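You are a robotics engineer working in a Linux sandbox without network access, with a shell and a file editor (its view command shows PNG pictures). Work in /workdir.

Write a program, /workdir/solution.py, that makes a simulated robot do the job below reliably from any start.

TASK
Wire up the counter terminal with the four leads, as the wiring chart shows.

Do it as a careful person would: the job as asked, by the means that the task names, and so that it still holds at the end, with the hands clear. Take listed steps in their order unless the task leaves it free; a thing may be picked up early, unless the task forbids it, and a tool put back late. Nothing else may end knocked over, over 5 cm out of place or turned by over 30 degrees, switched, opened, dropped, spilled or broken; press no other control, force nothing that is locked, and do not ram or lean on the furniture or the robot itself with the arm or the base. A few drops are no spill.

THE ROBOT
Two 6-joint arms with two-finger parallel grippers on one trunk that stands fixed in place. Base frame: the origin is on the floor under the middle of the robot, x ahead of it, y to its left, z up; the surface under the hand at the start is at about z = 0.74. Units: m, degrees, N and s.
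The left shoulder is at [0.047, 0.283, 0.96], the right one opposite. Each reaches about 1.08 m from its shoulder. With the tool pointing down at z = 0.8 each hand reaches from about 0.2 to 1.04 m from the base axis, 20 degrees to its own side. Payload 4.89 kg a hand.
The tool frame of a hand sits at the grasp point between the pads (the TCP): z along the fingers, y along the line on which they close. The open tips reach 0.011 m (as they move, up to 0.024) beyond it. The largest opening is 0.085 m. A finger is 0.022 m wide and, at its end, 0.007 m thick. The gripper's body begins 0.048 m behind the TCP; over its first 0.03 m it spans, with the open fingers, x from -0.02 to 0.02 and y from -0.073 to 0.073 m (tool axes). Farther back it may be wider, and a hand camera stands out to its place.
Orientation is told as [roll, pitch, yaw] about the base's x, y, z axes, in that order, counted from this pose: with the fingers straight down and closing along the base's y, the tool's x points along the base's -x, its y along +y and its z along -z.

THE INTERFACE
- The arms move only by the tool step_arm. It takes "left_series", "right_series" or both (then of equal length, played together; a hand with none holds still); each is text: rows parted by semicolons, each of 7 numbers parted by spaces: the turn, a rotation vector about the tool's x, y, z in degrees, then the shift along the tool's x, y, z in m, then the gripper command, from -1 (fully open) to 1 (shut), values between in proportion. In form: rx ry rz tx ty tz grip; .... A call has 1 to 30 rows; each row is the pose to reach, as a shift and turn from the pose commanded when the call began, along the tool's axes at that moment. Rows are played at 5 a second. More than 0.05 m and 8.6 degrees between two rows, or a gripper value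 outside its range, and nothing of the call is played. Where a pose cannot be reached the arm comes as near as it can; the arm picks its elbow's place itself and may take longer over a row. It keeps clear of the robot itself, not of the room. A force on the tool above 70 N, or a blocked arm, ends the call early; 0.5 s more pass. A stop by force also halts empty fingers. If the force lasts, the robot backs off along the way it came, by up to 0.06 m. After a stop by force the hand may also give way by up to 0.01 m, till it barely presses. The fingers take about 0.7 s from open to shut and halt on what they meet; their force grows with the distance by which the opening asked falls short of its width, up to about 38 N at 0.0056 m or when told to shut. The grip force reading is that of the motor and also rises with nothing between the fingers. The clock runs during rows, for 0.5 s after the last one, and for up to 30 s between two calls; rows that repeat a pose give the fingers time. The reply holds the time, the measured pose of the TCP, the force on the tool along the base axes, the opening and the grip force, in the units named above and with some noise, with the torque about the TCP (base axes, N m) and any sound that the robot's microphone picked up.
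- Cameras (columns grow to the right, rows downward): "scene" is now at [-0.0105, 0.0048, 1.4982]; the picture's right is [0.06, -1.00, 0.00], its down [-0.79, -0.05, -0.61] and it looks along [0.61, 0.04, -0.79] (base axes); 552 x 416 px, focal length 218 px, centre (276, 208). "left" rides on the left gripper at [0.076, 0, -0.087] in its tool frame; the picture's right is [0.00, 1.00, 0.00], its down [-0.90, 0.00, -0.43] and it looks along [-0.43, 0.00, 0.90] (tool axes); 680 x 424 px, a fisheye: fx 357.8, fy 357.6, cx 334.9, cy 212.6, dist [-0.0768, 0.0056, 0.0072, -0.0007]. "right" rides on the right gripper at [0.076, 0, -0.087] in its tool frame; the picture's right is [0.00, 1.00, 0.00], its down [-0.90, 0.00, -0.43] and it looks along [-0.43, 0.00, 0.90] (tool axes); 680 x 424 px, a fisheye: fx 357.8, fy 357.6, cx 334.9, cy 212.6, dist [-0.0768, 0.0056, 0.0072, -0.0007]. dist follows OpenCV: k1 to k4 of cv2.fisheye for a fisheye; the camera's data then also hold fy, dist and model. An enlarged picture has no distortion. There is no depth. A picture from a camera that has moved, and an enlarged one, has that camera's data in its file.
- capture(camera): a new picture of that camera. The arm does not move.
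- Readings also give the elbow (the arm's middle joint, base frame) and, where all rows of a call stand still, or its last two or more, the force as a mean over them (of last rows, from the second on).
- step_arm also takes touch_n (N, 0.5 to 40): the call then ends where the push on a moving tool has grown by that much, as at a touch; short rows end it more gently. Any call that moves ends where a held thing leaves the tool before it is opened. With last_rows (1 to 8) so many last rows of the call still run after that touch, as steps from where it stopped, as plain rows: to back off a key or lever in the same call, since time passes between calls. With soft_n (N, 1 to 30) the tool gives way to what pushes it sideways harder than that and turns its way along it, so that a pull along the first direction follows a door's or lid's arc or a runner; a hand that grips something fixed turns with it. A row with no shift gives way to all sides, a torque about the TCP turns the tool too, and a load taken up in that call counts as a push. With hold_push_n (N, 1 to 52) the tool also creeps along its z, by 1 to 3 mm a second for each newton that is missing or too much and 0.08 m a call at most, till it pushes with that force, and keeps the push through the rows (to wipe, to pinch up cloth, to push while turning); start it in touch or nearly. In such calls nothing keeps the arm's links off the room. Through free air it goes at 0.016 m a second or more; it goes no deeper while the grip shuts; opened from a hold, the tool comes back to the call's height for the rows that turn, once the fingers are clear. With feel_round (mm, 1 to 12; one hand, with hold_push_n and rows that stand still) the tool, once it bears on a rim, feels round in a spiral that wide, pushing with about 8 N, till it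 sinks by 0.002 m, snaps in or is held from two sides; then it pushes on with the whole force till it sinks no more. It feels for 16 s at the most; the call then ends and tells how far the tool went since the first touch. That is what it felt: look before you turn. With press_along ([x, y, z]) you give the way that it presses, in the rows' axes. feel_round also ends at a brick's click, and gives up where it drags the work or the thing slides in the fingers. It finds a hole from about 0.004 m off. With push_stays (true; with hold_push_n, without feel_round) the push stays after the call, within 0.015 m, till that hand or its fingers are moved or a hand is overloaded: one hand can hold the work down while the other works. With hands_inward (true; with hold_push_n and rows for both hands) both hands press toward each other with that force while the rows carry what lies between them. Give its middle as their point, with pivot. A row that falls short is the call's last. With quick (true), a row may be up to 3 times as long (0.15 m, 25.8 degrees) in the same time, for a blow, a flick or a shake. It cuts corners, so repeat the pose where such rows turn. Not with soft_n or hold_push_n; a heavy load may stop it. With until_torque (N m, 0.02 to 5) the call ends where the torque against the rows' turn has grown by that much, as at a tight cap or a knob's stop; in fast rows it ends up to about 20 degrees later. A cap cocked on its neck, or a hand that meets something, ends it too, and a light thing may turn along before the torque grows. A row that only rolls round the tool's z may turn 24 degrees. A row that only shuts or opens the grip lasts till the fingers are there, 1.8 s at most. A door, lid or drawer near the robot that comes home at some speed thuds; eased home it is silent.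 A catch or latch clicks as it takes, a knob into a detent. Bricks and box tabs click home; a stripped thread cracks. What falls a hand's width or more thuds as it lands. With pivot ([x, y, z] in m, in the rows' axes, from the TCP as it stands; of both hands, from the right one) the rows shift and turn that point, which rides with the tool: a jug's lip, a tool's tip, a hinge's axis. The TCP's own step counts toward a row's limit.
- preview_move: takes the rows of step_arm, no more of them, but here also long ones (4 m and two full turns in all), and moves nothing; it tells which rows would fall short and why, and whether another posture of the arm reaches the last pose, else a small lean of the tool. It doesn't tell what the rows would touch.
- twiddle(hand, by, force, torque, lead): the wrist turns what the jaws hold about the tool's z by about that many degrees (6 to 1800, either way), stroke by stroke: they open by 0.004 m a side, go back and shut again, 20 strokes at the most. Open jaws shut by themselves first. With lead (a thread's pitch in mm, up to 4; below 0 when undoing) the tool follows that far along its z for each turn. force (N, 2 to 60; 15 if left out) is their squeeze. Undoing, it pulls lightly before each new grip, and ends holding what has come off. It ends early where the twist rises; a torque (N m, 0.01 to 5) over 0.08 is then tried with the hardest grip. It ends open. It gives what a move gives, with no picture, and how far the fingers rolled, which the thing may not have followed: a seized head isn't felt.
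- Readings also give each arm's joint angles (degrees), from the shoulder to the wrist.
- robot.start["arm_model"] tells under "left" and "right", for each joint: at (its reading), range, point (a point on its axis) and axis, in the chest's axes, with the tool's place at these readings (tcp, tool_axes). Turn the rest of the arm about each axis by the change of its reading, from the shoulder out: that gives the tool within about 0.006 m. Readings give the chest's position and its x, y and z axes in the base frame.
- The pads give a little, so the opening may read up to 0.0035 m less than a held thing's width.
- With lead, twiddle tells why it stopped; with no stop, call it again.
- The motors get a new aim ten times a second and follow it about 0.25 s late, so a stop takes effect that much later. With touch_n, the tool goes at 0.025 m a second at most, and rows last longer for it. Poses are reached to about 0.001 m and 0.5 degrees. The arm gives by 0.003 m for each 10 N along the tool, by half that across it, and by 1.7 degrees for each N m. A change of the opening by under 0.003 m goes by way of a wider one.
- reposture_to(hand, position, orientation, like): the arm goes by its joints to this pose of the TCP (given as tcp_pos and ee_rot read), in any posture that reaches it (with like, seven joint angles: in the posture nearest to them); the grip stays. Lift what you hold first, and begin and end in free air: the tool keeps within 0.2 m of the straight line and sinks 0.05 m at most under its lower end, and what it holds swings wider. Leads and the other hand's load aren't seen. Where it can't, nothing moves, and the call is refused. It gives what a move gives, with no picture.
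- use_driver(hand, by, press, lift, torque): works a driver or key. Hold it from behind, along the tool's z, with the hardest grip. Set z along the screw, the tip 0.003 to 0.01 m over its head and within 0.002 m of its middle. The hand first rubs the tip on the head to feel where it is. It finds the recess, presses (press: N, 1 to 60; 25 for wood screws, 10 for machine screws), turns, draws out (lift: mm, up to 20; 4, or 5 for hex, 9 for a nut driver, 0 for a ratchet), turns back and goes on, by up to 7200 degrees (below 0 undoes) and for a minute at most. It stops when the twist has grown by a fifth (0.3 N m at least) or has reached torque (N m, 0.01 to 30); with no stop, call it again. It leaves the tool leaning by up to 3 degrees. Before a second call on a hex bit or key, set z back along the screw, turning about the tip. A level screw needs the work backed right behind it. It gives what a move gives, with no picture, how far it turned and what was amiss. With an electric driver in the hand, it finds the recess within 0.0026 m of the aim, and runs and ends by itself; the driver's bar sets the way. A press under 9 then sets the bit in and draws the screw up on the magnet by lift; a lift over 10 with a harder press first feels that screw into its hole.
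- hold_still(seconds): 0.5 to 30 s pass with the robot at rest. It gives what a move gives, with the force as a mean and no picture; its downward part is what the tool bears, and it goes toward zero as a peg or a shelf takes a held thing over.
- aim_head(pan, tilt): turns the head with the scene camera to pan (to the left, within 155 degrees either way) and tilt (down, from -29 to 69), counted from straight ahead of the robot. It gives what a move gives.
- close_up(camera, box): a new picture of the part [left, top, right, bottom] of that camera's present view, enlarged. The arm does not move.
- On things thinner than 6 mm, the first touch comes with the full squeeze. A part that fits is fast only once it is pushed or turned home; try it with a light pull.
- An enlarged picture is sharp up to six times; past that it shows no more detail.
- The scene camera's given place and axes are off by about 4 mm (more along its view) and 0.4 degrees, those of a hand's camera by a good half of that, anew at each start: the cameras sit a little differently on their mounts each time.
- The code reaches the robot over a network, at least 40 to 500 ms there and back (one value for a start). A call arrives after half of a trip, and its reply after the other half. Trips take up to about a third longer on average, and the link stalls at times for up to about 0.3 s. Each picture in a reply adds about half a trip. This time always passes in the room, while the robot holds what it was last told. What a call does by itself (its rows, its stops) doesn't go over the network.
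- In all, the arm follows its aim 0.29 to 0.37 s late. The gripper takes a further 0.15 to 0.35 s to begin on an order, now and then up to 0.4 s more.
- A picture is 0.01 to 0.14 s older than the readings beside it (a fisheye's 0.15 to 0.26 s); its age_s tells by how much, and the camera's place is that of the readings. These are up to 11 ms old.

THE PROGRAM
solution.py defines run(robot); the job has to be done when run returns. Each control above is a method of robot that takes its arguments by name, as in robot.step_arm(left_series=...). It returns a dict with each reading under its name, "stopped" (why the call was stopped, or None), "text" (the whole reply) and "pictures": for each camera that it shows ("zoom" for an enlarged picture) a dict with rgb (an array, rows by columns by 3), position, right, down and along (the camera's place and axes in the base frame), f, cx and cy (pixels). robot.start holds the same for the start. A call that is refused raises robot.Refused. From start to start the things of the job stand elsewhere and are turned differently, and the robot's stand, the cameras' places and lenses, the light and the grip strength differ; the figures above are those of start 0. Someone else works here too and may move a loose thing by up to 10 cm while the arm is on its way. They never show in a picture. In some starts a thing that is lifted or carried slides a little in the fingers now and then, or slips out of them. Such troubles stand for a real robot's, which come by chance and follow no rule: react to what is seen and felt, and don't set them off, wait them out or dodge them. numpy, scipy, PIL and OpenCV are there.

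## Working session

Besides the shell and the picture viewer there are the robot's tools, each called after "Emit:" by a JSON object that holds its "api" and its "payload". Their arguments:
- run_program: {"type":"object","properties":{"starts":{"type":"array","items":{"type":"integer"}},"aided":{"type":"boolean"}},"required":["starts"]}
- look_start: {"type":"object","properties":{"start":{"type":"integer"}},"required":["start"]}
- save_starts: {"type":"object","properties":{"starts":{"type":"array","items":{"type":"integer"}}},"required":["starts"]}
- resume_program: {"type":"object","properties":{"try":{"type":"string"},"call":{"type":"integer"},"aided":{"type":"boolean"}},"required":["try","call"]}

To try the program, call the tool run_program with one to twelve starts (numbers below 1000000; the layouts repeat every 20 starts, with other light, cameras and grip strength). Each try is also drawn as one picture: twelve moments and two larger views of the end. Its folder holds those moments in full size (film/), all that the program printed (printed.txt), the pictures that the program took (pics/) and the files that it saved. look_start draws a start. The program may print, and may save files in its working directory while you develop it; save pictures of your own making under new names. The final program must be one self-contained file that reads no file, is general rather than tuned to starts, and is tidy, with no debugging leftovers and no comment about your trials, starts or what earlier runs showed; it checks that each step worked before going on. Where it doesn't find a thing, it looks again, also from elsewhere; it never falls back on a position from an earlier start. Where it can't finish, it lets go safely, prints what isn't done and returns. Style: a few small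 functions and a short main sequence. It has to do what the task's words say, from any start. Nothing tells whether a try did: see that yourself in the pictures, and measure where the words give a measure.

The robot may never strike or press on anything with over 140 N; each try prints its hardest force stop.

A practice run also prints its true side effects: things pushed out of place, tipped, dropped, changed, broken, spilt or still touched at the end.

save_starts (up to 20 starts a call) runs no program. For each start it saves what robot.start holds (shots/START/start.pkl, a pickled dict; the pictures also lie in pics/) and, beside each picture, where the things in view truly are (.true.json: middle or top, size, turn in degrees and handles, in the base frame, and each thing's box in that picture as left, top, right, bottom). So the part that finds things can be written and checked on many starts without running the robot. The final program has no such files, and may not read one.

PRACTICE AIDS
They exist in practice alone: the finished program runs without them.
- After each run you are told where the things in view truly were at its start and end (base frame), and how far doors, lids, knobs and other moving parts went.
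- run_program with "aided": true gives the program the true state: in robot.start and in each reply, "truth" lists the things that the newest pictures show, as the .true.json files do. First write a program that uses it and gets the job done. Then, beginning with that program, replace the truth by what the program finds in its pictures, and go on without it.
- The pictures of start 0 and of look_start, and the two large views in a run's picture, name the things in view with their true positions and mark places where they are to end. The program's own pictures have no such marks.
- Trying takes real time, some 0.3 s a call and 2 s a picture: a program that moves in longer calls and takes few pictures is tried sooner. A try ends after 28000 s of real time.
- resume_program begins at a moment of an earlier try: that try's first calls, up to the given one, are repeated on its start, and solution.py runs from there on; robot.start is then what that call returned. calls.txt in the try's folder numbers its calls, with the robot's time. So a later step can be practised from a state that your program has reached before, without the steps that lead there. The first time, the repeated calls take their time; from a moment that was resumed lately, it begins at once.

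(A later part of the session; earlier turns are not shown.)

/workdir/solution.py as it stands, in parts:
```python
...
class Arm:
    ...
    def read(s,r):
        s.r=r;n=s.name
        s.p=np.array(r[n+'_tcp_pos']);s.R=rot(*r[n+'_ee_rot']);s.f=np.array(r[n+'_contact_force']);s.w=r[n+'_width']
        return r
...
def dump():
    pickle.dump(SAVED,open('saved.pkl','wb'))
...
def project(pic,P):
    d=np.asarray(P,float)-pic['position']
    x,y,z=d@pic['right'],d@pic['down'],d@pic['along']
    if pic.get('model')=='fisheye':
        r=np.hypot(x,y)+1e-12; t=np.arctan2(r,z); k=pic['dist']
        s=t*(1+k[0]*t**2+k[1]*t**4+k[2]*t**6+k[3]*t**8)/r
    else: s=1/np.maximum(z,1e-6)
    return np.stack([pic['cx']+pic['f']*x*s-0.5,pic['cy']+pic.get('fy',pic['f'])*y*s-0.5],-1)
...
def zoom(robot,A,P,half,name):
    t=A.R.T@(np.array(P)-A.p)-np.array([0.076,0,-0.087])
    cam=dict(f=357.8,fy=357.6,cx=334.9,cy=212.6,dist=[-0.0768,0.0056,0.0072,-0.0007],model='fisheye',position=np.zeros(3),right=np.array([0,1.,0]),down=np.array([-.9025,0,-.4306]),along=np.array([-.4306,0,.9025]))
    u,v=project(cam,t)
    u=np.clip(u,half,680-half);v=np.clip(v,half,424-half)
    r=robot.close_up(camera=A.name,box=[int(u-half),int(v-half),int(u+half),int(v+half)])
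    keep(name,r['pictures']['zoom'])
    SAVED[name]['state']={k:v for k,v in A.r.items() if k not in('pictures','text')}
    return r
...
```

View /workdir/v/a.png

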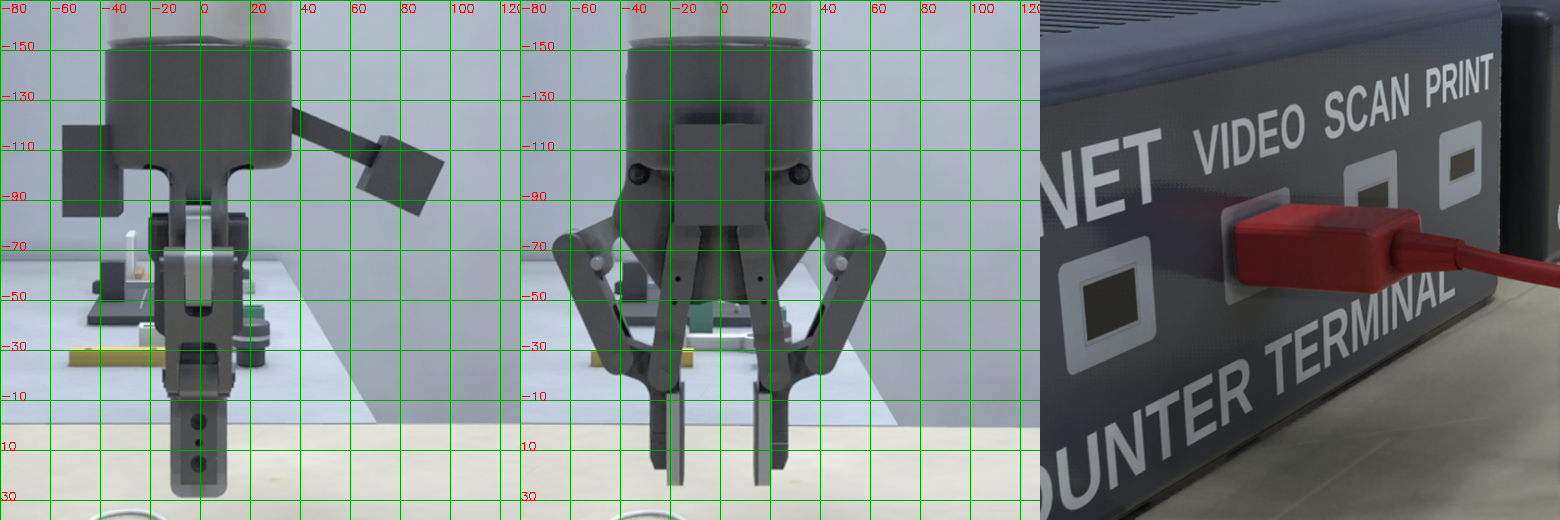

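```bash
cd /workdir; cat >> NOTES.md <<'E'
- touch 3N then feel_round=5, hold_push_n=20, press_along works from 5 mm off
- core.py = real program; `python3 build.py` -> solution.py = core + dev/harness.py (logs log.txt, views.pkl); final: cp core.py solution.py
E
cat > core.py <<'E'
"""Wire up the counter terminal with its four leads, as the wiring chart shows.

The hand cameras find the row of sockets and are calibrated on it. From then on all places are in
the row's frame: the origin lies on the table under the terminal's VIDEO socket, x points into the
devices, y to the left and z up. A pose is [x, y, z, pitch, roll, heading] in m and degrees; with
zero angles a plug lies flat and faces the devices, and a hand points down with its camera behind.
"""
from collections import namedtuple
from itertools import product

import cv2
import numpy as np
from scipy import ndimage
from scipy.optimize import least_squares
from scipy.spatial.transform import Rotation

# The wiring chart: the left and the right socket of each lead.
CHART = {
    "blue": ("router LAN", "terminal NET"),
    "black": ("battery 12 V", "terminal DC IN"),
    "red": ("terminal VIDEO", "screen VIDEO"),
    "white": ("terminal PRINT", "printer USB"),
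}
LEADS_OF_HAND = {"left": ("blue", "black"), "right": ("red", "white")}

# Each socket's place along the row, the plug that fits, and its device's shade against its plate.
Socket = namedtuple("Socket", "y colour shade")
SOCKETS = {
    "battery 24 V": Socket(0.383, "black", 0.2),
    "battery 12 V": Socket(0.327, "black", 0.2),
    "router LAN": Socket(0.235, "blue", 1.15),
    "router WAN": Socket(0.175, "blue", 1.15),
    "terminal DC IN": Socket(0.088, "black", 0.5),
    "terminal NET": Socket(0.044, "blue", 0.5),
    "terminal VIDEO": Socket(0.0, "red", 0.5),
    "terminal SCAN": Socket(-0.044, "white", 0.5),
    "terminal PRINT": Socket(-0.088, "white", 0.5),
    "screen VIDEO": Socket(-0.2, "red", 0.2),
    "printer USB": Socket(-0.335, "white", 1.15),
}
SOCKET_Z = 0.04
PLATE = (0.023, 0.018)
TABLE_Z = 0.74

# A plug is a box with rounded edges, with a metal tip before it and a cable boot behind it.
Shape = namedtuple("Shape", "width height rounding tip tip_width tip_height")
SHAPES = {
    "black": Shape(0.013, 0.013, 0.0035, 0.010, 0.0055, 0.0055),
    "blue": Shape(0.015, 0.014, 0.0015, 0.013, 0.0117, 0.008),
    "red": Shape(0.020, 0.012, 0.0015, 0.009, 0.014, 0.0045),
    "white": Shape(0.017, 0.012, 0.0015, 0.009, 0.012, 0.0045),
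}
BODY, BOOT, CABLE, CABLE_LENGTH = 0.03, 0.012, 0.004, 0.43

CAMERA = np.array([-0.076, 0.0, 0.087])  # in the hand's frame, as is all that follows
CAMERA_PITCH = 25.5
FINGERTIP = 0.024
PAD = 0.022
OPEN = 0.085
LEAN = -20.0  # the pitch of a hand that plugs in, which keeps it clear of the devices
TRAVEL_Z = 0.15

Plug = namedtuple("Plug", "colour pose on_side score")
Grasp = namedtuple("Grasp", "pose opening cost")


class Trouble(Exception):
    """A step did not work; the hand has to let go and look again."""


# ---------------------------------------------------------------- geometry

def pose(x=0.0, y=0.0, z=0.0, pitch=0.0, roll=0.0, heading=0.0):
    return np.array([x, y, z, pitch, roll, heading], float)


def matrix(poses):
    """4 x 4 matrix of a pose, or one for each of many."""
    poses = np.asarray(poses, float)
    result = np.tile(np.eye(4), poses.shape[:-1] + (1, 1))
    result[..., :3, :3] = Rotation.from_euler("yxz", poses[..., 3:], degrees=True).as_matrix()
    result[..., :3, 3] = poses[..., :3]
    return result


def pose_of(frame):
    return np.r_[frame[:3, 3], Rotation.from_matrix(frame[:3, :3]).as_euler("yxz", degrees=True)]


def apply(frame, points):
    return np.asarray(points) @ frame[:3, :3].T + frame[:3, 3]


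def placed(local, at, pitch=0.0, roll=0.0, heading=0.0):
    """The pose with these angles that brings its own point `local` to the place `at`."""
    result = pose(0, 0, 0, pitch, roll, heading)
    result[:3] = np.asarray(at) - apply(matrix(result), local)
    return result


def grid(xs, ys, zs):
    return np.stack(np.meshgrid(xs, ys, zs, indexing="ij"), -1).squeeze()


def wrap(angle):
    return (angle + 180) % 360 - 180


def bearing(vector):
    return np.degrees(np.arctan2(vector[1], vector[0]))


def direction(heading):
    return np.stack([np.cos(np.radians(heading)), np.sin(np.radians(heading))], -1)


def ramp(value, zero, one):
    return np.clip((value - zero) / (one - zero), 0, 1)


# ---------------------------------------------------------------- arms and cameras

class View:
    """An enlarged picture of a hand's camera."""

    def __init__(self, picture, hand, lens):
        self.rgb = np.ascontiguousarray(picture["rgb"])
        self.focal = picture["f"]
        self.centre = np.array([picture["cx"], picture["cy"]]) - 0.5
        self.hand, self.lens = hand, lens
        self.eye = (hand @ lens)[:3, 3]

    def project(self, points, mount=np.eye(4)):
        seen = apply(np.linalg.inv(self.hand @ mount @ self.lens), points)
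        return self.centre + self.focal * seen[..., :2] / np.maximum(seen[..., 2:], 0.02)

    def sample(self, points, image=None):
        image = self.rgb if image is None else image
        return cv2.remap(image, self.project(points).astype(np.float32), None, cv2.INTER_LINEAR,
                         borderMode=cv2.BORDER_REPLICATE)

    def shows(self, points):
        """Which points are in the picture and pass below the open fingers."""
        pixels = self.project(points)
        ray = apply(np.linalg.inv(self.hand), points) - CAMERA
        inside = np.all((pixels > 0) & (pixels < np.array(self.rgb.shape[1::-1]) - 1), -1)
        return inside & (ray[..., 0] < -0.62 * ray[..., 2])


class Arm:
    """One arm, moved by poses in the row's frame."""

    def __init__(self, robot, side):
        self.robot, self.side = robot, side
        self.sign = 1 if side == "left" else -1
        self.frame = np.eye(4)  # takes places from the base frame to the row's
        self.mount = np.eye(4)  # the camera's offset on its mount
        self.reply = robot.start
        self.opening = OPEN
        self.aim = pose_of(self.hand)

    @property
    def hand(self):
        measured = np.eye(4)
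        angles = self.reply[self.side + "_ee_rot"]
        measured[:3, :3] = Rotation.from_euler("xyz", angles, degrees=True).as_matrix()
        measured[:3, 3] = self.reply[self.side + "_tcp_pos"]
        return self.frame @ measured

    @property
    def width(self):
        return self.reply[self.side + "_width"]

    def error(self, wanted):
        error = pose_of(self.hand) - wanted
        error[3:] = wrap(error[3:])
        return error

    def resync(self):
        self.aim = self.aim + self.error(self.aim)

    def series(self, poses):
        """The rows that lead through these poses, as an argument for step_arm."""
        flip = np.array([-1, 1, -1])
        rows = []
        for step in np.linalg.inv(matrix(self.aim)) @ matrix(poses):
            turn = Rotation.from_matrix(step[:3, :3]).as_rotvec(degrees=True)
            row = [*turn * flip, *step[:3, 3] * flip, 1 - 2 * self.opening / OPEN]
            rows.append(" ".join(f"{value:.5f}" for value in row))
        return {self.side + "_series": "; ".join(rows)}

    def play(self, poses, **options):
        """One call of step_arm. Returns why it was stopped, or None."""
        self.reply = self.robot.step_arm(**self.series(poses), **options)
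        start, self.aim = self.aim, np.array(poses[-1])
        stopped = self.reply["stopped"]
        if stopped:
            self.aim = (start + self.aim) / 2
        if stopped or np.any(np.abs(self.error(self.aim)) > [0.004] * 3 + [1.5] * 3):
            self.resync()
        return stopped

    def move(self, *waypoints, step=0.04, settle=0, **options):
        """Go straight from waypoint to waypoint. Returns whether a touch ended the move."""
        poses = [self.aim]
        for goal in waypoints:
            way = goal - poses[-1]
            rows = max(np.linalg.norm(way[:3]) / step, np.abs(way[3:]).sum() / 8, 1)
            poses += list(np.linspace(poses[-1], goal, int(np.ceil(rows)) + 1)[1:])
        poses = poses[1:] + poses[-1:] * settle
        for first in range(0, len(poses), 20):
            stopped = self.play(poses[first:first + 20], **options)
            if stopped and "as was asked" in stopped:
                return True
            if stopped:
                raise Trouble(stopped)
        if np.any(np.abs(self.error(poses[-1])) > [0.008] * 3 + [3] * 3):
            raise Trouble(f"the {self.side} hand fell short of its goal")
        return False

    def trim(self, goal):
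        """Take out what the last move left of an error."""
        for _ in range(3):
            error = self.error(goal)
            error[np.abs(error) < [0.0006] * 3 + [0.4] * 3] = 0
            if not error.any():
                break
            self.play([self.aim - error] * 2)
            self.aim = np.array(goal)

    def travel(self, goal, opening=OPEN):
        """Go to the goal with an empty hand, over the top of the devices."""
        over = [np.r_[end[:2], max(end[2], TRAVEL_Z), end[3:]] for end in (self.aim, goal)]
        if self.aim[2] < TRAVEL_Z - 0.005:
            self.move(over[0], step=0.02)
        self.opening = opening
        self.move(over[1], goal, settle=3)

    def grip(self, opening):
        self.opening = opening
        self.play([self.aim] * 3)

    def reaches(self, *goals):
        way = [*np.linspace(self.aim, goals[0], 9)[1:], *goals[1:]]
        return "fall short" not in self.robot.preview_move(**self.series(way))["text"]

    def park(self):
        self.travel(pose_of(self.frame @ matrix(pose(0.42, 0.52 * self.sign, 1.1))))

    def look(self, point, spread):
        """An enlarged picture that reaches about `spread` degrees to each side of the point."""
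        camera = self.robot.start["pictures"][self.side]
        size = np.array(camera["rgb"].shape[1::-1])
        axes = self.hand @ matrix(pose(*CAMERA, pitch=-CAMERA_PITCH))
        down, right, back = apply(np.linalg.inv(axes), point)
        off_axis = np.array([right, down]) / max(np.hypot(right, down), 1e-9)
        angle = np.arctan2(np.hypot(right, down), -back)
        middle = [camera["cx"], camera["cy"]] + camera["f"] * angle * off_axis
        middle = np.clip(middle, 20, size - 20)
        half = np.minimum(camera["f"] * np.radians(spread), np.minimum(middle, size - middle))
        box = [int(value) for value in np.r_[middle - half, middle + half]]
        picture = self.robot.close_up(camera=self.side, box=box)["pictures"]["zoom"]
        given = np.eye(4)
        given[:3] = np.stack([picture[key] for key in ("right", "down", "along", "position")], 1)
        return View(picture, self.hand, self.mount @ np.linalg.inv(self.hand) @ self.frame @ given)

    def look_from(self, eye, point, spread, **angles):
        self.travel(placed(CAMERA, eye, **angles))
        return self.look(point, spread)


# ---------------------------------------------------------------- the row of sockets

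def socket_match(view, row, socket, reach, pixel):
    """How much the row's front looks like this socket, up to `reach` (y, z) from its place."""
    def front(half_y, half_z):
        ys, zs = (np.arange(-round(half / pixel), round(half / pixel) + 1) * pixel
                  for half in (half_y, half_z))
        return grid([0.0], ys, zs)

    _, y, z = np.abs(np.moveaxis(front(0.014, 0.011), -1, 0))
    shape = SHAPES[socket.colour]
    plate = np.maximum(y - PLATE[0] / 2, z - PLATE[1] / 2)
    hole = np.maximum(y - shape.tip_width / 2, z - shape.tip_height / 2)
    if socket.colour == "black":
        hole = np.hypot(y, z) - shape.tip_width / 2
    edge = (pixel / 2, -pixel / 2)
    template = (1 - socket.shade) * ramp(plate, *edge) - ramp(hole - 0.0005, *edge)
    points = front(0.014 + reach[0], 0.011 + reach[1]) + [0, socket.y, SOCKET_Z]
    grey = view.sample(apply(row, points)).mean(2)
    grey += 2 * (np.indices(grey.shape).sum(0) % 2)  # so that a blank patch matches nothing
    return cv2.matchTemplate(np.float32(grey), np.float32(template), cv2.TM_CCOEFF_NORMED)


def find_row(view):
    """The row's rough pose in the base frame, or None if the picture does not show it."""
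    xs, ys = np.arange(0.56, 1.0, 0.002), np.arange(-300, 301) / 1000
    matches = []
    for socket in SOCKETS.values():
        match = [socket_match(view, matrix(pose(x, 0, TABLE_Z)), socket, (0.3, 0), 0.001)
                 for x in xs]
        match = ndimage.maximum_filter(np.squeeze(match) ** 3, 5)
        matches.append(ndimage.gaussian_filter(match, 1))
    best, found = 2.5, None
    for heading in np.arange(-20, 20.1, 0.5):
        cos, sin = direction(heading)
        total = sum(ndimage.shift(match, (socket.y * sin / 0.002, socket.y * (1 - cos) / 0.001),
                                  order=0) for match, socket in zip(matches, SOCKETS.values()))
        if total.max() > best:
            i, j = np.unravel_index(total.argmax(), total.shape)
            best, found = total.max(), pose(xs[i], ys[j], TABLE_Z, heading=heading)
    return found


def sight_sockets(view, row):
    """(view, place in the row, pixel) of each socket that the picture shows clearly."""
    pixel, reach, sightings = 0.0002, 0.012, []
    for socket in SOCKETS.values():
        match = socket_match(view, matrix(row), socket, (reach, reach), pixel)
        i, j = np.unravel_index(match[1:-1, 1:-1].argmax(), np.subtract(match.shape, 2))
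        if match[i + 1, j + 1] < max(0.85, match.max()):
            continue
        peak = [(low - high) / (2 * (low - 2 * top + high))
                for low, top, high in (match[i:i + 3, j + 1], match[i + 1, j:j + 3])]
        place = np.array([0, socket.y, SOCKET_Z])
        seen = place + np.r_[0, (np.add([i, j], peak) + 1) * pixel - reach]
        sightings.append((view, place, view.project(apply(matrix(row), seen))))
    return sightings


def adjust(row, sightings):
    """The row's pose and the cameras' offsets that best explain each hand's sightings."""
    def unpack(values):
        mounts = [matrix(placed(CAMERA, CAMERA + offset[:3] / 1000, *offset[3:] / 10))
                  for offset in values[4:].reshape(-1, 6)]
        return row + pose(*values[:3] / 1000, heading=values[3] / 10), mounts

    def misfit(values):
        moved, mounts = unpack(values)
        frame = matrix(moved)
        errors = [(view.project(apply(frame, place), mount) - pixel) / 0.5
                  for mount, seen in zip(mounts, sightings) for view, place, pixel in seen]
        return np.concatenate(errors + [values[:4] / 20, values[4:] / 2])

    start = np.zeros(4 + 6 * len(sightings))
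    return unpack(least_squares(misfit, start, loss="soft_l1", f_scale=2).x)


def survey(arms):
    """Find the row, calibrate both cameras on it and put both arms into its frame."""
    for arm in arms:
        arm.park()
    for x, y in ((0.42, 0.0), (0.54, 0.0), (0.42, 0.2), (0.42, -0.2), (0.3, 0.0)):
        row = find_row(arms[0].look_from([x, y, 0.98], [x + 0.35, y, 0.78], 33, pitch=-38))
        if row is not None:
            break
    else:
        raise Trouble("the row of sockets was not found")
    sightings = [[] for _ in arms]
    for arm, seen in zip(arms, sightings):
        for y, distance, height, pitch, roll, heading in (
                (0.02, 0.24, 0.17, -42, 0, 0), (0.0, 0.15, 0.16, -27, 0, 0),
                (0.02, 0.25, 0.17, -42, 0, -40), (0.04, 0.22, 0.17, -35, 0, 35),
                (0.04, 0.22, 0.21, -25, -25, 0), (0.28, 0.24, 0.17, -42, 0, 0)):
            target = np.array([0, y * arm.sign, SOCKET_Z])
            eye = np.r_[target[:2] - distance * direction(heading * arm.sign), height]
            hand = placed(CAMERA, eye, pitch, roll * arm.sign, heading * arm.sign)
            arm.travel(pose_of(matrix(row) @ matrix(hand)))
            seen += sight_sockets(arm.look(apply(matrix(row), target), 27), row)
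            row, mounts = adjust(row, sightings)
        arm.park()
    if min(map(len, sightings)) < 10:
        raise Trouble("too few sockets were seen")
    for arm, mount in zip(arms, mounts):
        arm.frame, arm.mount = np.linalg.inv(matrix(row)), mount
        arm.aim = pose_of(arm.frame @ matrix(arm.aim))


# ---------------------------------------------------------------- leads on the table

class Plan:
    """The table from above, a millimetre a cell, with how much each cell has each lead's colour."""

    def __init__(self, view, middle, half, level=0.01):
        xs = np.arange(middle[0] - half[0], min(middle[0] + half[0], -0.002), 0.001)
        ys = np.arange(middle[1] - half[1], middle[1] + half[1], 0.001)
        self.points = grid(xs, ys, [level])
        self.seen = view.shows(self.points)
        rgb = view.sample(self.points)
        table = np.where(self.seen[..., None], rgb, np.median(rgb[self.seen], 0)).astype(np.uint8)
        table = ndimage.median_filter(table[::4, ::4], (19, 19, 1), mode="reflect")
        table = cv2.resize(np.float32(table), rgb.shape[1::-1])
        smooth = cv2.GaussianBlur(np.float32(rgb), (0, 0), 0.6)
        red, green, blue = np.moveaxis(np.log((smooth + 5) / (table + 5)), -1, 0) * self.seen
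        light = (red + green + blue) / 3
        grey = ramp(blue - red, 0.55, 0.35) * ramp(red - green, 0.2, 0.08)
        self.colour = {
            "red": ramp(red - green, 0.15, 0.45),
            "blue": ramp(blue - red, 0.35, 0.7),
            "black": ramp(light, -0.25, -0.45) * grey,
            "white": ramp(blue - red, 0.04, 0.12) * ramp(light, -0.12, 0.05) * grey,
        }
        self.clutter = np.maximum.reduce(list(self.colour.values()))
        disc = cv2.getStructuringElement(cv2.MORPH_ELLIPSE, (11, 11))
        self.bulky = cv2.morphologyEx(self.clutter, cv2.MORPH_OPEN, disc)

    def at(self, layer, points):
        cells = (np.asarray(points)[..., :2] - self.points[0, 0, :2]) * 1000
        return ndimage.map_coordinates(layer, np.moveaxis(cells, -1, 0), order=1)

    def plugs(self, colour):
        """Whatever looks like a plug of this colour, the likeliest first."""
        shape = SHAPES[colour]
        x, y = np.mgrid[-40:41, -40:41] / 1000
        headings, scores = np.arange(-180, 180, 10), []
        for cos, sin in direction(headings):
            along, across = x * cos + y * sin, np.abs(y * cos - x * sin)
            beside = across - shape.width / 2
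            parts = ((0.7, (np.abs(along) < 0.014) & (beside < -0.0015)),
                     (0.3, (np.abs(along + 0.026) < 0.01) & (across < 0.0016)),
                     (-0.7, (np.abs(along) < 0.014) & (np.abs(beside - 0.005) < 0.002)),
                     (-0.3, (np.abs(along + 0.024) < 0.005) & (np.abs(across - 0.008) < 0.002)),
                     (-0.15, (np.abs(along - 0.026) < 0.008) & (across < 0.004)))
            kernel = sum(weight * part / part.sum() for weight, part in parts)
            scores.append(cv2.filter2D(self.colour[colour], -1, kernel,
                                       borderType=cv2.BORDER_CONSTANT))
        best, heading, found = np.max(scores, 0), headings[np.argmax(scores, 0)], []
        while best.max() > 0.55:
            cell = np.unravel_index(best.argmax(), best.shape)
            place = pose(*self.points[cell][:2], shape.height / 2, heading=heading[cell])
            found.append(Plug(colour, place, False, best[cell]))
            local = np.abs(apply(np.linalg.inv(matrix(place)), self.points))
            best[(local[..., 0] < BODY) & (local[..., 1] < 0.012)] = 0
        return found

    def trace(self, plug, length=0.3, step=0.005):
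        """Points of the plug's cable, from its boot on."""
        heading = np.array([plug.pose[5] + 180])
        paths = (plug.pose[:2] + (BODY / 2 + BOOT) * direction(heading))[:, None]
        score, bends = np.zeros(1), np.arange(-24, 25, 4)
        for _ in range(int(length / step)):
            onward = heading[:, None] + bends
            ends = paths[:, -1:] + step * direction(onward)
            total = score[:, None] + self.at(self.colour[plug.colour], ends) - (bends / 40) ** 2
            kept = np.unravel_index(np.argsort(-total, None)[:300], total.shape)
            paths = np.concatenate([paths[kept[0]], ends[kept][:, None]], 1)
            heading, score = onward[kept], total[kept]
        return paths[0]

    def room(self, points):
        """How far these points are from any lead, or from what was not seen."""
        free = np.pad((self.seen & (self.clutter < 0.5))[1:-1, 1:-1], 1)
        return self.at(ndimage.distance_transform_edt(free), points) / 1000


def shape_of(plug):
    shape = SHAPES[plug.colour]
    if plug.on_side:
        return shape._replace(width=shape.height, height=shape.width,
                              tip_width=shape.tip_height, tip_height=shape.tip_width)
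    return shape


def outline(shape, eye):
    """Points on a plug's outline as it is seen from `eye`, with their normals, in its own frame."""
    body = np.array([BODY, shape.width, shape.height]) / 2
    tip = np.array([shape.tip - 0.001, shape.tip_width, shape.tip_height]) / 2
    axes, points, normals = np.eye(3), [], []
    for middle, half, rounding in ((0 * axes[0], body, shape.rounding),
                                   ((body[0] + tip[0]) * axes[0], tip, shape.rounding - 0.001)):
        for axis, first, second in product(range(3), (-1, 1), (-1, 1)):
            faces = np.array([first * axes[axis - 1], second * axes[axis - 2]])
            edge = middle + faces.sum(0) * (half - rounding)
            facing = faces @ (eye - edge)
            if facing.prod() < 0 and (half is body or faces[:, 0].min() == 0):
                normal = np.abs(facing[::-1]) @ faces / np.linalg.norm(facing)
                count = int((half[axis] - rounding) / 0.0006) + 2
                for along in np.linspace(-1, 1, count) * (half[axis] - rounding):
                    points.append(edge + along * axes[axis] + rounding * normal)
                    normals.append(normal)
    sideways = np.cross(axes[0], eye) / np.hypot(*eye[1:])
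    for share, side in product(np.linspace(0.15, 0.9, 6), (-1, 1)):
        radius = 0.0038 - 0.0012 * share
        points.append(-(body[0] + share * BOOT) * axes[0] + side * radius * sideways)
        normals.append(side * sideways)
    points, normals = np.array(points), np.array(normals)
    rays = (eye - points) / np.linalg.norm(eye - points, axis=1, keepdims=True)
    sight = points + 0.0005 * normals + np.arange(0, 0.04, 0.001)[:, None, None] * rays
    off_body = np.linalg.norm(np.maximum(np.abs(sight) - body + shape.rounding, 0), axis=-1)
    visible = off_body.min(0) > shape.rounding
    return points[visible], normals[visible]


def fit_plug(views, plug, spread):
    """Move the plug by about `spread` until its outline lies on the edges in these pictures."""
    mixing = np.array([[0.33, 0.33, 0.33], [-1.5, 0, 1.5], [1, -1, 0]], np.float32)
    images = [np.log(cv2.GaussianBlur(np.float32(view.rgb), (0, 0), 1) + 8) @ mixing.T
              for view in views]

    def contrast(poses, gap):
        frames, total = matrix(poses), []
        for view, image in zip(views, images):
            points, normals = outline(shape_of(plug), apply(np.linalg.inv(frames[0]), view.eye))
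            inner, outer = (view.sample((points + side * normals) @ frames[:, :3, :3].mT
                                        + frames[:, None, :3, 3], image) for side in (-gap, gap))
            total.append(np.log1p(np.linalg.norm(inner - outer, axis=-1) / 0.1))
        return np.hstack(total).mean(1)

    random = np.random.default_rng(0)
    steps = np.vstack([np.zeros(6), random.normal(size=(2000, 6))])
    for gap in np.geomspace(0.0015, 0.0004, 10):
        score = contrast(plug.pose + steps * spread, gap) - 0.004 * (steps ** 2).sum(1)
        elite = steps[np.argsort(-score)[:40]]
        steps = np.vstack([elite[:5], random.multivariate_normal(
            elite[:10].mean(0), 1.3 * np.cov(elite.T), 500)])
    best = plug.pose + steps[0] * spread
    shifted = best + random.normal(size=(200, 6)) * pose(0.004, 0.004, 0.004, heading=10)
    score = contrast(np.vstack([best, shifted]), 0.0006)
    return plug._replace(pose=best, score=score[0] - np.median(score))


def inspect(arm, plug):
    """Look at a plug from straight above. Returns it as it lies now, its plan and the picture."""
    eye = [min(plug.pose[0] - 0.01, -0.05), plug.pose[1], 0.23]
    view = arm.look_from(eye, plug.pose[:3], 21, pitch=8)
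    plan = Plan(view, plug.pose, (0.1, 0.1))
    found = plan.plugs(plug.colour)
    if not found:
        raise Trouble(f"the {plug.colour} plug is no longer where it was")
    plug = min(found, key=lambda other: np.linalg.norm(other.pose[:2] - plug.pose[:2]))
    fits = []
    for on_side in (False,) if plug.colour == "black" else (False, True):
        guess = plug._replace(on_side=on_side, pose=plug.pose.copy())
        guess.pose[2] = shape_of(guess).height / 2
        fits.append(fit_plug([view], guess, pose(0.002, 0.002, 0.001, heading=6)))
    return max(fits, key=lambda fit: fit.score), plan, view


# ---------------------------------------------------------------- room for the hand

def hand_points(opening):
    """Points on the outside of the gripper and its camera."""
    inner = opening / 2
    reach = FINGERTIP - 0.013 * (opening / OPEN) ** 2.7
    finger = np.array([[0.011, inner, -reach], [0.011, inner + 0.007, -reach],
                       [0.011, inner + 0.013, 0.006 - reach], [0.011, inner + 0.014, 0.012],
                       [0.02, inner + 0.015, 0.015], [0.014, inner + 0.034, 0.022],
                       [0.014, 0.064 + opening / 10, 0.072], [0.027, 0.036, 0.102],
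                       [0.027, 0.036, 0.16]])
    line = np.vstack([np.linspace(start, end, 6) for start, end in zip(finger, finger[1:])])
    sides = [line * [x, y, 1] for x, y in product((-1, 0, 1), (-1, 1))]
    fittings = grid([-0.098, -0.08, -0.063, 0.035, 0.055], [-0.021, 0, 0.021], [0.084, 0.116])
    return np.vstack(sides + [fittings.reshape(-1, 3)])


def is_clear(hand, opening, filled):
    """Whether a hand in this pose keeps off the devices and the plugs that are in."""
    x, y, z = apply(matrix(hand), hand_points(opening)).T
    hit = (x > -0.003) & (z < np.where(np.abs(y) < 0.28, 0.082, 0.092)) | (x > 0.015) & (z < 0.2)
    for name in filled:
        hit |= (x > -0.06) & (np.abs(y - SOCKETS[name].y) < 0.014) & (z < SOCKET_Z + 0.012)
    return not hit.any()


def lowered(point, opening, floor, pitch, roll, heading):
    """The hand's pose that has the point between its pads and the fingertips `floor` high."""
    turn = matrix(pose(0, 0, 0, pitch, roll, heading))
    height = floor - apply(turn, hand_points(opening))[:, 2].min()
    return placed([0, 0, (point[2] - height) / turn[2, 2]], point, pitch, roll, heading)


def finger_ways(point, heading, inner, opening):
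    """Points of the table that each of the two fingers covers as it closes."""
    patch = grid(np.linspace(-0.013, 0.013, 14), np.arange(inner, opening / 2 + 0.009, 0.001), [0])
    frame = matrix(pose(*point[:2], heading=heading))
    return apply(frame, [patch.reshape(-1, 3) * [1, side, 1] for side in (-1, 1)])


def plug_grasps(plug, plan, filled, high=False):
    """The ways to take a plug by its body, the best first."""
    shape, grasps = shape_of(plug), []
    point = apply(matrix(plug.pose), [-0.002, 0, 0])
    ground = max(point[2] - shape.height / 2 - 0.001, 0)
    for skew, roll in product((0, -12, 12, -24, 24), (0, -8, 8, -15, 15)):
        opening = (shape.width / np.cos(np.radians(skew)) + PAD * np.tan(np.radians(abs(skew)))
                   + shape.height * np.sin(np.radians(abs(roll))) + (0.005 if roll else 0.008))
        heading = wrap(plug.pose[5] + skew)
        ways = finger_ways(point, heading, opening / 2 - 0.0005, opening)
        if plan.at(plan.bulky, ways).mean(1).max() > 0.12:
            continue
        crowded = plan.at(plan.clutter, ways).mean(1) > 0.04
        floor = ground + 0.0012 + (CABLE - 0.0005) * (high or crowded.any())
        for pitch in (LEAN, -30, -10, 0):
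            hand = lowered(point, opening, floor, pitch, roll, heading)
            if is_clear(hand, opening, filled) and not (roll and floor > 0.003):
                liked = 0 if plug.on_side else LEAN
                cost = abs(skew) / 12 + abs(roll) / 4 + abs(pitch - liked) / 8 + 2 * crowded.sum()
                grasps.append(Grasp(hand, opening, cost))
    return sorted(grasps, key=lambda grasp: grasp.cost)


def cable_grasps(path, plan, colour, filled):
    """The ways to pinch a cable, the best first."""
    grasps = []
    for index in range(3, len(path) - 2, 2):
        if plan.at(plan.colour[colour], path[index - 2:index + 3]).min() < 0.3:
            continue
        point = np.r_[path[index], CABLE / 2]
        for skew, back in product((0, -20, 20), (0, 180)):
            heading = wrap(bearing(path[index - 1] - path[index + 1]) + skew + back)
            opening = 0.022 + PAD * np.tan(np.radians(abs(skew)))
            ways = finger_ways(point, heading, 0.002, opening).reshape(-1, 3)[:, :2]
            own = np.linalg.norm(ways[:, None] - path[max(index - 6, 0):index + 7], axis=-1).min(1)
            crowding = plan.at(plan.clutter, ways[own > 0.006]).mean()
            for pitch in (0, -12):
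                hand = lowered(point, opening, 0.0, pitch, 0, heading)
                if abs(heading) < 130 and is_clear(hand, opening, filled):
                    cost = index / 10 + abs(skew) / 20 + abs(pitch) / 20 + 100 * crowding
                    grasps.append(Grasp(hand, opening, cost + abs(heading) / 180))
    return sorted(grasps, key=lambda grasp: grasp.cost)


def first_in_reach(arm, grasps):
    for grasp in grasps[:8]:
        for turn in (0, -360 * np.sign(grasp.pose[5])):
            hand = grasp.pose + pose(heading=turn)
            if abs(hand[5]) < 215 and arm.reaches(hand + pose(z=0.12), hand):
                return grasp._replace(pose=hand)
    return None


# ---------------------------------------------------------------- wiring

def seat(name):
    """The pose of a plug that is home in this socket."""
    return pose(-BODY / 2, SOCKETS[name].y, SOCKET_Z)


class Fitter:
    """Plugs in the two leads on one arm's side."""

    def __init__(self, arm, filled):
        self.arm = arm
        self.filled = filled  # the sockets that have their plug, shared by both sides
        self.colours = LEADS_OF_HAND[arm.side]
        self.failures = dict.fromkeys(self.colours, 0)

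    def open_sockets(self, colour):
        return [name for name in CHART[colour] if name not in self.filled]

    def loose_plugs(self, view, plan, colour):
        """The plugs of this colour in the plan that are not in a socket."""
        def is_loose(plug):
            share = (view.eye[2] - SOCKET_Z) / (view.eye[2] - plug.pose[2])
            raised = view.eye + share * (plug.pose[:3] - view.eye)
            return all(np.linalg.norm(raised - seat(name)[:3] + [0.008, 0, 0]) > 0.022
                       for name in self.filled if SOCKETS[name].colour == colour)

        return list(filter(is_loose, plan.plugs(colour)))[:len(self.open_sockets(colour))]

    def search(self, colours):
        """Look over the table, from one place after another, until loose plugs are in view."""
        places = [(-0.14, 0.19), (-0.33, 0.19), (-0.14, -0.05), (-0.14, 0.4), (-0.33, -0.05),
                  (-0.33, 0.42)]
        first = min(self.failures[colour] for colour in colours) // 3 % len(places)
        for x, y in places[first:] + places[:first]:
            middle = [x - 0.04, y * self.arm.sign, 0]
            view = self.arm.look_from([x, middle[1], 0.4], middle, 36, pitch=10)
            plan = Plan(view, middle, (0.3, 0.32), 0.006)
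            plugs = [plug for colour in colours for plug in self.loose_plugs(view, plan, colour)]
            if plugs:
                return plugs, plan
        for colour in colours:
            self.failures[colour] += 3
        raise Trouble(f"no loose {' or '.join(colours)} plug was found")

    def choose(self, plugs, plan):
        """The plug to work on next, and its socket."""
        def urgency(plug):
            grasps = plug_grasps(plug, plan, self.filled)
            walled_in = not grasps and plug.pose[0] > -0.08
            started = len(self.open_sockets(plug.colour)) == 1
            return (not walled_in, not started, self.colours.index(plug.colour), not grasps,
                    -abs(SOCKETS[socket_for(plug)].y))

        def socket_for(plug):
            sockets = self.open_sockets(plug.colour)
            for other in plugs:
                if other.colour == plug.colour and other is not plug:
                    ahead = bearing(direction(plug.pose[5]) + direction(other.pose[5]))
                    return sockets[int(wrap(bearing(plug.pose - other.pose) - ahead) < 0)]
            return min(sockets, key=lambda name: abs(SOCKETS[name].y - plug.pose[1]))

        plug = min(plugs, key=urgency)
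        return plug, socket_for(plug)

    def slack(self, colour, points):
        """How much cable is to spare when the lead's free end is at these points."""
        ends = [seat(name)[:2] - [0.05, 0] for name in CHART[colour] if name in self.filled]
        if not ends:
            return np.full(len(points), np.inf)
        return CABLE_LENGTH - np.linalg.norm(points[:, :2] - ends[0], axis=1)

    def descend(self, grasp):
        """From above the grasp, down around the thing. Returns how far above it the hand ended."""
        self.arm.move(grasp.pose + pose(z=0.022), step=0.01)
        self.arm.move(grasp.pose, step=0.002, touch_n=3)
        return self.arm.error(grasp.pose)[2]

    def draw_out(self, plug, plan):
        """Pull a plug that the fingers cannot get around into the open, by its cable."""
        arm, path = self.arm, plan.trace(plug)
        grasp = first_in_reach(arm, cable_grasps(path, plan, plug.colour, self.filled))
        if grasp is None:
            raise Trouble(f"there is no room to take the {plug.colour} lead")
        tail = 0.005 * np.linalg.norm(path - grasp.pose[:2], axis=1).argmin()
        pulls = direction(np.arange(0, 360, 10))
        spots = plug.pose[:2] + max(0.08, plug.pose[0] + 0.14) * pulls
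        ends = spots + (tail + BODY) * pulls
        merit = (np.minimum(plan.room(spots), 0.03) + np.minimum(-0.12 - spots[:, 0], 0)
                 - 0.15 * np.linalg.norm(ends - grasp.pose[:2], axis=1)
                 + 3 * np.minimum(self.slack(plug.colour, ends) - tail - 0.03, 0)
                 - 3 * np.maximum(np.abs(ends - [-0.28, 0]) - [0.17, 0.45], 0).sum(1))
        end = ends[merit.argmax()]
        turn = wrap(bearing(plug.pose[:2] - end) - bearing(plug.pose - grasp.pose))
        goal = np.r_[end, grasp.pose[2:5], np.clip(grasp.pose[5] + turn, -120, 120)]
        arm.travel(grasp.pose + pose(z=0.05), grasp.opening)
        if self.descend(grasp._replace(pose=grasp.pose - pose(z=0.001))) > 0.004:
            raise Trouble(f"something lies beside the {plug.colour} cable")
        arm.grip(0.0)
        if not 0.001 < arm.width < 1.6 * CABLE:
            raise Trouble(f"the fingers missed the {plug.colour} cable")
        lift = pose(z=0.018)
        arm.move(grasp.pose + lift, grasp.pose + lift - pose(x=0.01), step=0.01)
        if not arm.move(goal + lift, step=0.005, touch_n=4):
            arm.move(goal + pose(z=0.005), step=0.005, touch_n=3)
        self.let_go()

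    def pick(self, plug, grasp, view):
        """Take the plug by its body and lift it. Returns it with its pose in the hand."""
        arm = self.arm
        arm.travel(grasp.pose + pose(z=0.055), grasp.opening)
        arm.trim(grasp.pose + pose(z=0.055))
        close = arm.look(plug.pose[:3], 16)
        again = fit_plug([close], plug, pose(0.0015, 0.0015, 0.0015, 2, 0, 2))
        if again.score < 0.4 * plug.score:
            raise Trouble(f"the {plug.colour} plug has moved")
        plug = fit_plug([view, close], plug, pose(0.001, 0.001, 0.002, 4, 4, 1))
        if self.descend(grasp) > 0.004:
            raise Trouble(f"something lies beside the {plug.colour} plug")
        arm.grip(0.0)
        if not 0.009 < arm.width < SHAPES[plug.colour].width + 0.0028:
            raise Trouble(f"the fingers did not close on the {plug.colour} plug alone")
        held = pose_of(np.linalg.inv(arm.hand) @ matrix(plug.pose)) * [1, 0, 1, 1, 0, 0]
        arm.move(arm.aim + pose(z=0.04), step=0.01)
        return plug._replace(pose=held)

    def carry(self, goal):
        """Take the held plug to the goal, by a way that keeps off the plugs that are in."""
        arm = self.arm
        height = max(goal[2], arm.aim[2])
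        start = np.r_[min(arm.aim[0], -0.11), arm.aim[1], height, arm.aim[3:]]
        arm.move(start, np.r_[goal[:2], height, goal[3:]], goal, step=0.02, settle=3)

    def lay_down(self, held, name, plan):
        """Put the held plug on a free spot, facing the devices; tip it over if it is on its side."""
        arm = self.arm
        spots = grid(np.arange(-0.26, -0.115, 0.01), np.arange(-0.42, 0.42, 0.01), [0.0])
        spots = spots.reshape(-1, 3)
        merit = (np.minimum(plan.room(spots), 0.045) - 0.05 * np.abs(spots[:, 1] - SOCKETS[name].y)
                 - 0.1 * np.linalg.norm(spots[:, :2] - arm.aim[:2], axis=1)
                 + np.minimum(self.slack(held.colour, spots - [0.06, 0, 0]) - 0.1, 0))
        spot = spots[merit.argmax()] + [0, 0, 0.006]
        pitch, roll = np.clip(-held.pose[3], -35, 10), arm.aim[4]
        if held.on_side:
            roll = -48 * arm.sign
        goal = lowered(spot, arm.width + 0.008, 0.002, pitch, roll, 0)
        self.carry(goal + pose(z=0.025))
        arm.move(goal, step=0.003, touch_n=3)
        self.let_go()

    def let_go(self):
        """Open a little and draw the fingers out along their own length."""
        arm = self.arm
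        if arm.opening == 0:
            arm.grip(max(arm.width + 0.008, 0.016))
        arm.move(pose_of(matrix(arm.aim) @ matrix(pose(z=0.04))) * [1, 1, 1, 0, 0, 0]
                 + arm.aim * [0, 0, 0, 1, 1, 1], step=0.008)

    def measure_held(self, held):
        """See how the plug sits between the fingers now."""
        view = self.arm.look(apply(self.arm.hand, held.pose[:3]), 12)
        view.hand, view.eye = np.eye(4), view.lens[:3, 3]
        return fit_plug([view], held, pose(0.003, 0.0003, 0.002, pitch=6))

    def offer(self, held, name, gap):
        """The hand's pose that has the held plug's tip `gap` before the socket."""
        plug = seat(name) - pose(x=SHAPES[held.colour].tip + gap)
        return pose_of(matrix(plug) @ np.linalg.inv(matrix(held.pose)))

    def can_insert(self, held, name):
        """Whether the plug is held flat and so that the hand has room when it is home."""
        shape = SHAPES[held.colour]
        home = self.offer(held, name, -shape.tip)
        return (not held.on_side and -0.003 < self.arm.width - shape.width < 0.0008
                and -40 < home[3] and is_clear(home, shape.width + 0.008, self.filled))

    def insert(self, held, name):
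        """Feel the plug into the socket and push it home. Returns whether it went home."""
        arm, tip = self.arm, SHAPES[held.colour].tip
        ready = self.offer(held, name, 0.007)
        arm.move(self.offer(held, name, 0.02), step=0.015)
        if not arm.move(ready, step=0.004, touch_n=4):
            arm.trim(ready)
            arm.move(self.offer(held, name, -tip), step=0.001, touch_n=3)
        home = self.offer(held, name, -tip)
        if arm.error(home)[0] > -tip - 0.006:
            forward = [float(value) for value in arm.hand[0, :3] * [-1, 1, -1]]
            heard = arm.reply["text"]
            arm.play([arm.aim] * 3, hold_push_n=20, feel_round=5, press_along=forward)
            snapped = "snap" in heard + arm.reply["text"]
            if arm.error(home)[0] > (-0.005 if snapped else -0.002):
                return True
        arm.move(arm.aim - pose(x=0.03), step=0.004)
        return False

    def is_home(self, name):
        """Look from above whether the right plug sits in this socket, up to its shoulder."""
        place = seat(name)
        view = self.arm.look_from([-0.07, place[1], 0.25], place[:3], 12, pitch=0)
        plug = Plug(SOCKETS[name].colour, place, False, 0)
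        plug = fit_plug([view], plug, pose(0.003, 0.0005, 0.0005, 1, 0, 1.5))
        return plug.score > 0.25 and abs(plug.pose[0] - place[0]) < 0.002

    def fit(self, plug, name, plan):
        """Plug it in, or else bring it into a better place for that."""
        arm, failures = self.arm, self.failures[plug.colour]
        plug, near, view = inspect(arm, plug)
        grasp = first_in_reach(arm, plug_grasps(plug, near, self.filled, high=failures % 4 == 2))
        if grasp is None or failures % 4 == 3:
            return self.draw_out(plug, plan)
        held = self.pick(plug, grasp, view)
        for _ in range(2):
            if not self.can_insert(held, name):
                break
            self.carry(self.offer(held, name, 0.1))
            held = self.measure_held(held)
            if self.can_insert(held, name) and self.insert(held, name):
                self.let_go()
                if not self.is_home(name):
                    raise Trouble(f"the plug did not stay in {name}")
                self.filled.add(name)
                self.failures[plug.colour] = -1
                return None
        return self.lay_down(held, name, plan)

    def recover(self):
        """Set down whatever the hand still holds and get clear of the table."""
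        arm = self.arm
        try:
            if arm.opening == 0 and arm.width > 0.001 and arm.aim[2] > 0.04:
                away = np.r_[min(arm.aim[0], -0.11), arm.aim[1:]]
                arm.move(away, step=0.005, touch_n=15)
                arm.move(np.r_[arm.aim[:2], 0.028, arm.aim[3:]], step=0.004, touch_n=3)
        except Trouble as trouble:
            print(trouble)
        if arm.aim[2] < TRAVEL_Z:
            self.let_go()

    def wire(self):
        """Plug in all loose plugs of this side, changing leads where one gives trouble."""
        while True:
            wanted = [colour for colour in self.colours
                      if self.open_sockets(colour) and self.failures[colour] < 12]
            if not wanted:
                return
            fewest = min(self.failures[colour] // 4 for colour in wanted)
            wanted = [colour for colour in wanted if self.failures[colour] // 4 == fewest]
            colour = wanted[0]
            try:
                plugs, plan = self.search(wanted)
                plug, name = self.choose(plugs, plan)
                colour = plug.colour
                self.fit(plug, name, plan)
            except Trouble as trouble:
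                print(trouble)
                self.recover()
            self.failures[colour] += 1

    def check(self):
        """Look again at this side's plugs, which a later step may have pulled on."""
        for colour in self.colours:
            for name in self.filled.intersection(CHART[colour]):
                if not self.is_home(name):
                    self.filled.remove(name)


def run(robot):
    arms = [Arm(robot, side) for side in LEADS_OF_HAND]
    wanted, filled = {name for pair in CHART.values() for name in pair}, set()
    fitters = [Fitter(arm, filled) for arm in arms]
    try:
        survey(arms)
        for _ in range(3):
            for step, fitter in product((Fitter.wire, Fitter.check), fitters):
                step(fitter)
                fitter.arm.park()
            if filled == wanted:
                break
    except (Trouble, robot.Refused) as trouble:
        print(trouble)
    for name in sorted(wanted - filled):
        print(f"Not done: the {SOCKETS[name].colour} lead is not in {name}.")
E
cat > dev/harness.py <<'E'


# ======================================================= debug harness (not part of the program)
import pickle as _pk, time as _time, traceback as _tb
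np.set_printoptions(precision=1, suppress=True, linewidth=200)
_LOG = open('log.txt', 'w'); _V = []; _S = {'t': 0, 'n': 0, 'truth': [], 'frame': np.eye(4), 'tag': ''}
def _f(p):
    p = np.array(p, float); p[:3] *= 1000
    return '[' + ' '.join('%.1f' % v for v in p) + ']'
def _log(*a):
    _LOG.write('%4d %5.0f ' % (_S['n'], _S['t']) + ' '.join(str(x) for x in a) + '\n'); _LOG.flush()
_print = print
def print(*a):
    _log('!!', *a)
class _Spy:
    def __init__(s, r): s._r = r; s.start = r.start; s.Refused = r.Refused
    def __getattr__(s, k):
        def call(**kw):
            r = getattr(s._r, k)(**kw); _S['n'] += 1; _S['t'] = r.get('time_s', _S['t'])
            if k in ('close_up', 'capture'): _S['truth'] = r.get('truth') or []
            if k == 'step_arm':
                ex = [l[:90] for l in r['text'].split('\n') if not l.startswith(('left', 'right', 'chest', 'head', 'time'))]
                side = 'left' if 'left_series' in kw else 'right'
                F = r[side + '_contact_force']
                if ex or np.linalg.norm(F) > 4:
                    _log('   .', [e.replace('the force on the tool changed by as much as was asked', 'touch').split(';')[0] for e in ex], F, _f(apply(_S['frame'], r[side + '_tcp_pos'])), r[side + '_width'])
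            if k == 'preview_move' and 'fall short' in r['text']: _log('   preview', r['text'][:150])
            return r
        return call
def _true(colour):
    out = []
    for t in _S['truth']:
        if colour in t['name'] and 'plug' in t['name']:
            M = matrix(pose(*t['centre'], pitch=90 - t['tilt'], heading=t['yaw'] + 90)) @ matrix(pose(x=0.027 - t['size'][2] / 2))
            out.append((_S['frame'] @ M, t['foot_top_z'][1] - t['foot_top_z'][0]))
    return out
def _wrap(owner, name, after=None, before=None):
    fn = getattr(owner, name) if owner else globals()[name]
    def w(*a, **k):
        old = _S['tag']
        if name not in ('look', 'fit_plug'): _S['tag'] = name
        if before: before(*a, **k)
        try: r = fn(*a, **k)
        finally: _S['tag'] = old
        if after: after(r, *a, **k)
        return r
    if owner: setattr(owner, name, w)
    else: globals()[name] = w
def _look(v, arm, *a):
    v.id = len(_V); _S['arm'] = arm
    _V.append(dict(tag=_S['tag'], call=_S['n'], png=cv2.imencode('.png', v.rgb)[1], f=v.focal, c=v.centre, hand=v.hand, lens=v.lens, truth=_S['truth'], frame=_S['frame'], width=arm.width, side=arm.side, fits=[]))
def _survey(r, arms):
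    _S['frame'] = arms[0].frame
    _log('row', _f(pose_of(np.linalg.inv(arms[0].frame))), [_f(np.r_[apply(a.mount, CAMERA) - CAMERA, pose_of(a.mount)[3:] * 10]) for a in arms])
def _fit(r, views, plug, spread, *a, **k):
    T = _true(plug.colour); s = ''
    if _S['tag'] == 'measure_held': T = [(np.linalg.inv(_S['arm'].hand) @ M, h) for M, h in T]
    tp = None
    if T:
        M, h = min(T, key=lambda t: np.linalg.norm(t[0][:3, 3] - r.pose[:3])); tp = pose_of(M); e = r.pose - tp; e[3:] = wrap(e[3:])
        s = 'err ' + _f(e) + ' h%.0f' % (h * 1000)
    _V[views[-1].id]['fits'].append(dict(views=[v.id for v in views], plug=tuple(plug), spread=spread, out=tuple(r), true=tp))
    _log('  fit', _S['tag'], [v.id for v in views], plug.colour, 'SIDE' if r.on_side else '', _f(r.pose), 'moved', _f((r.pose - plug.pose)[:4]), 'sc %.2f' % r.score, s)
_wrap(Arm, 'look', _look); _wrap(None, 'survey', _survey); _wrap(None, 'fit_plug', _fit); _wrap(None, 'inspect')
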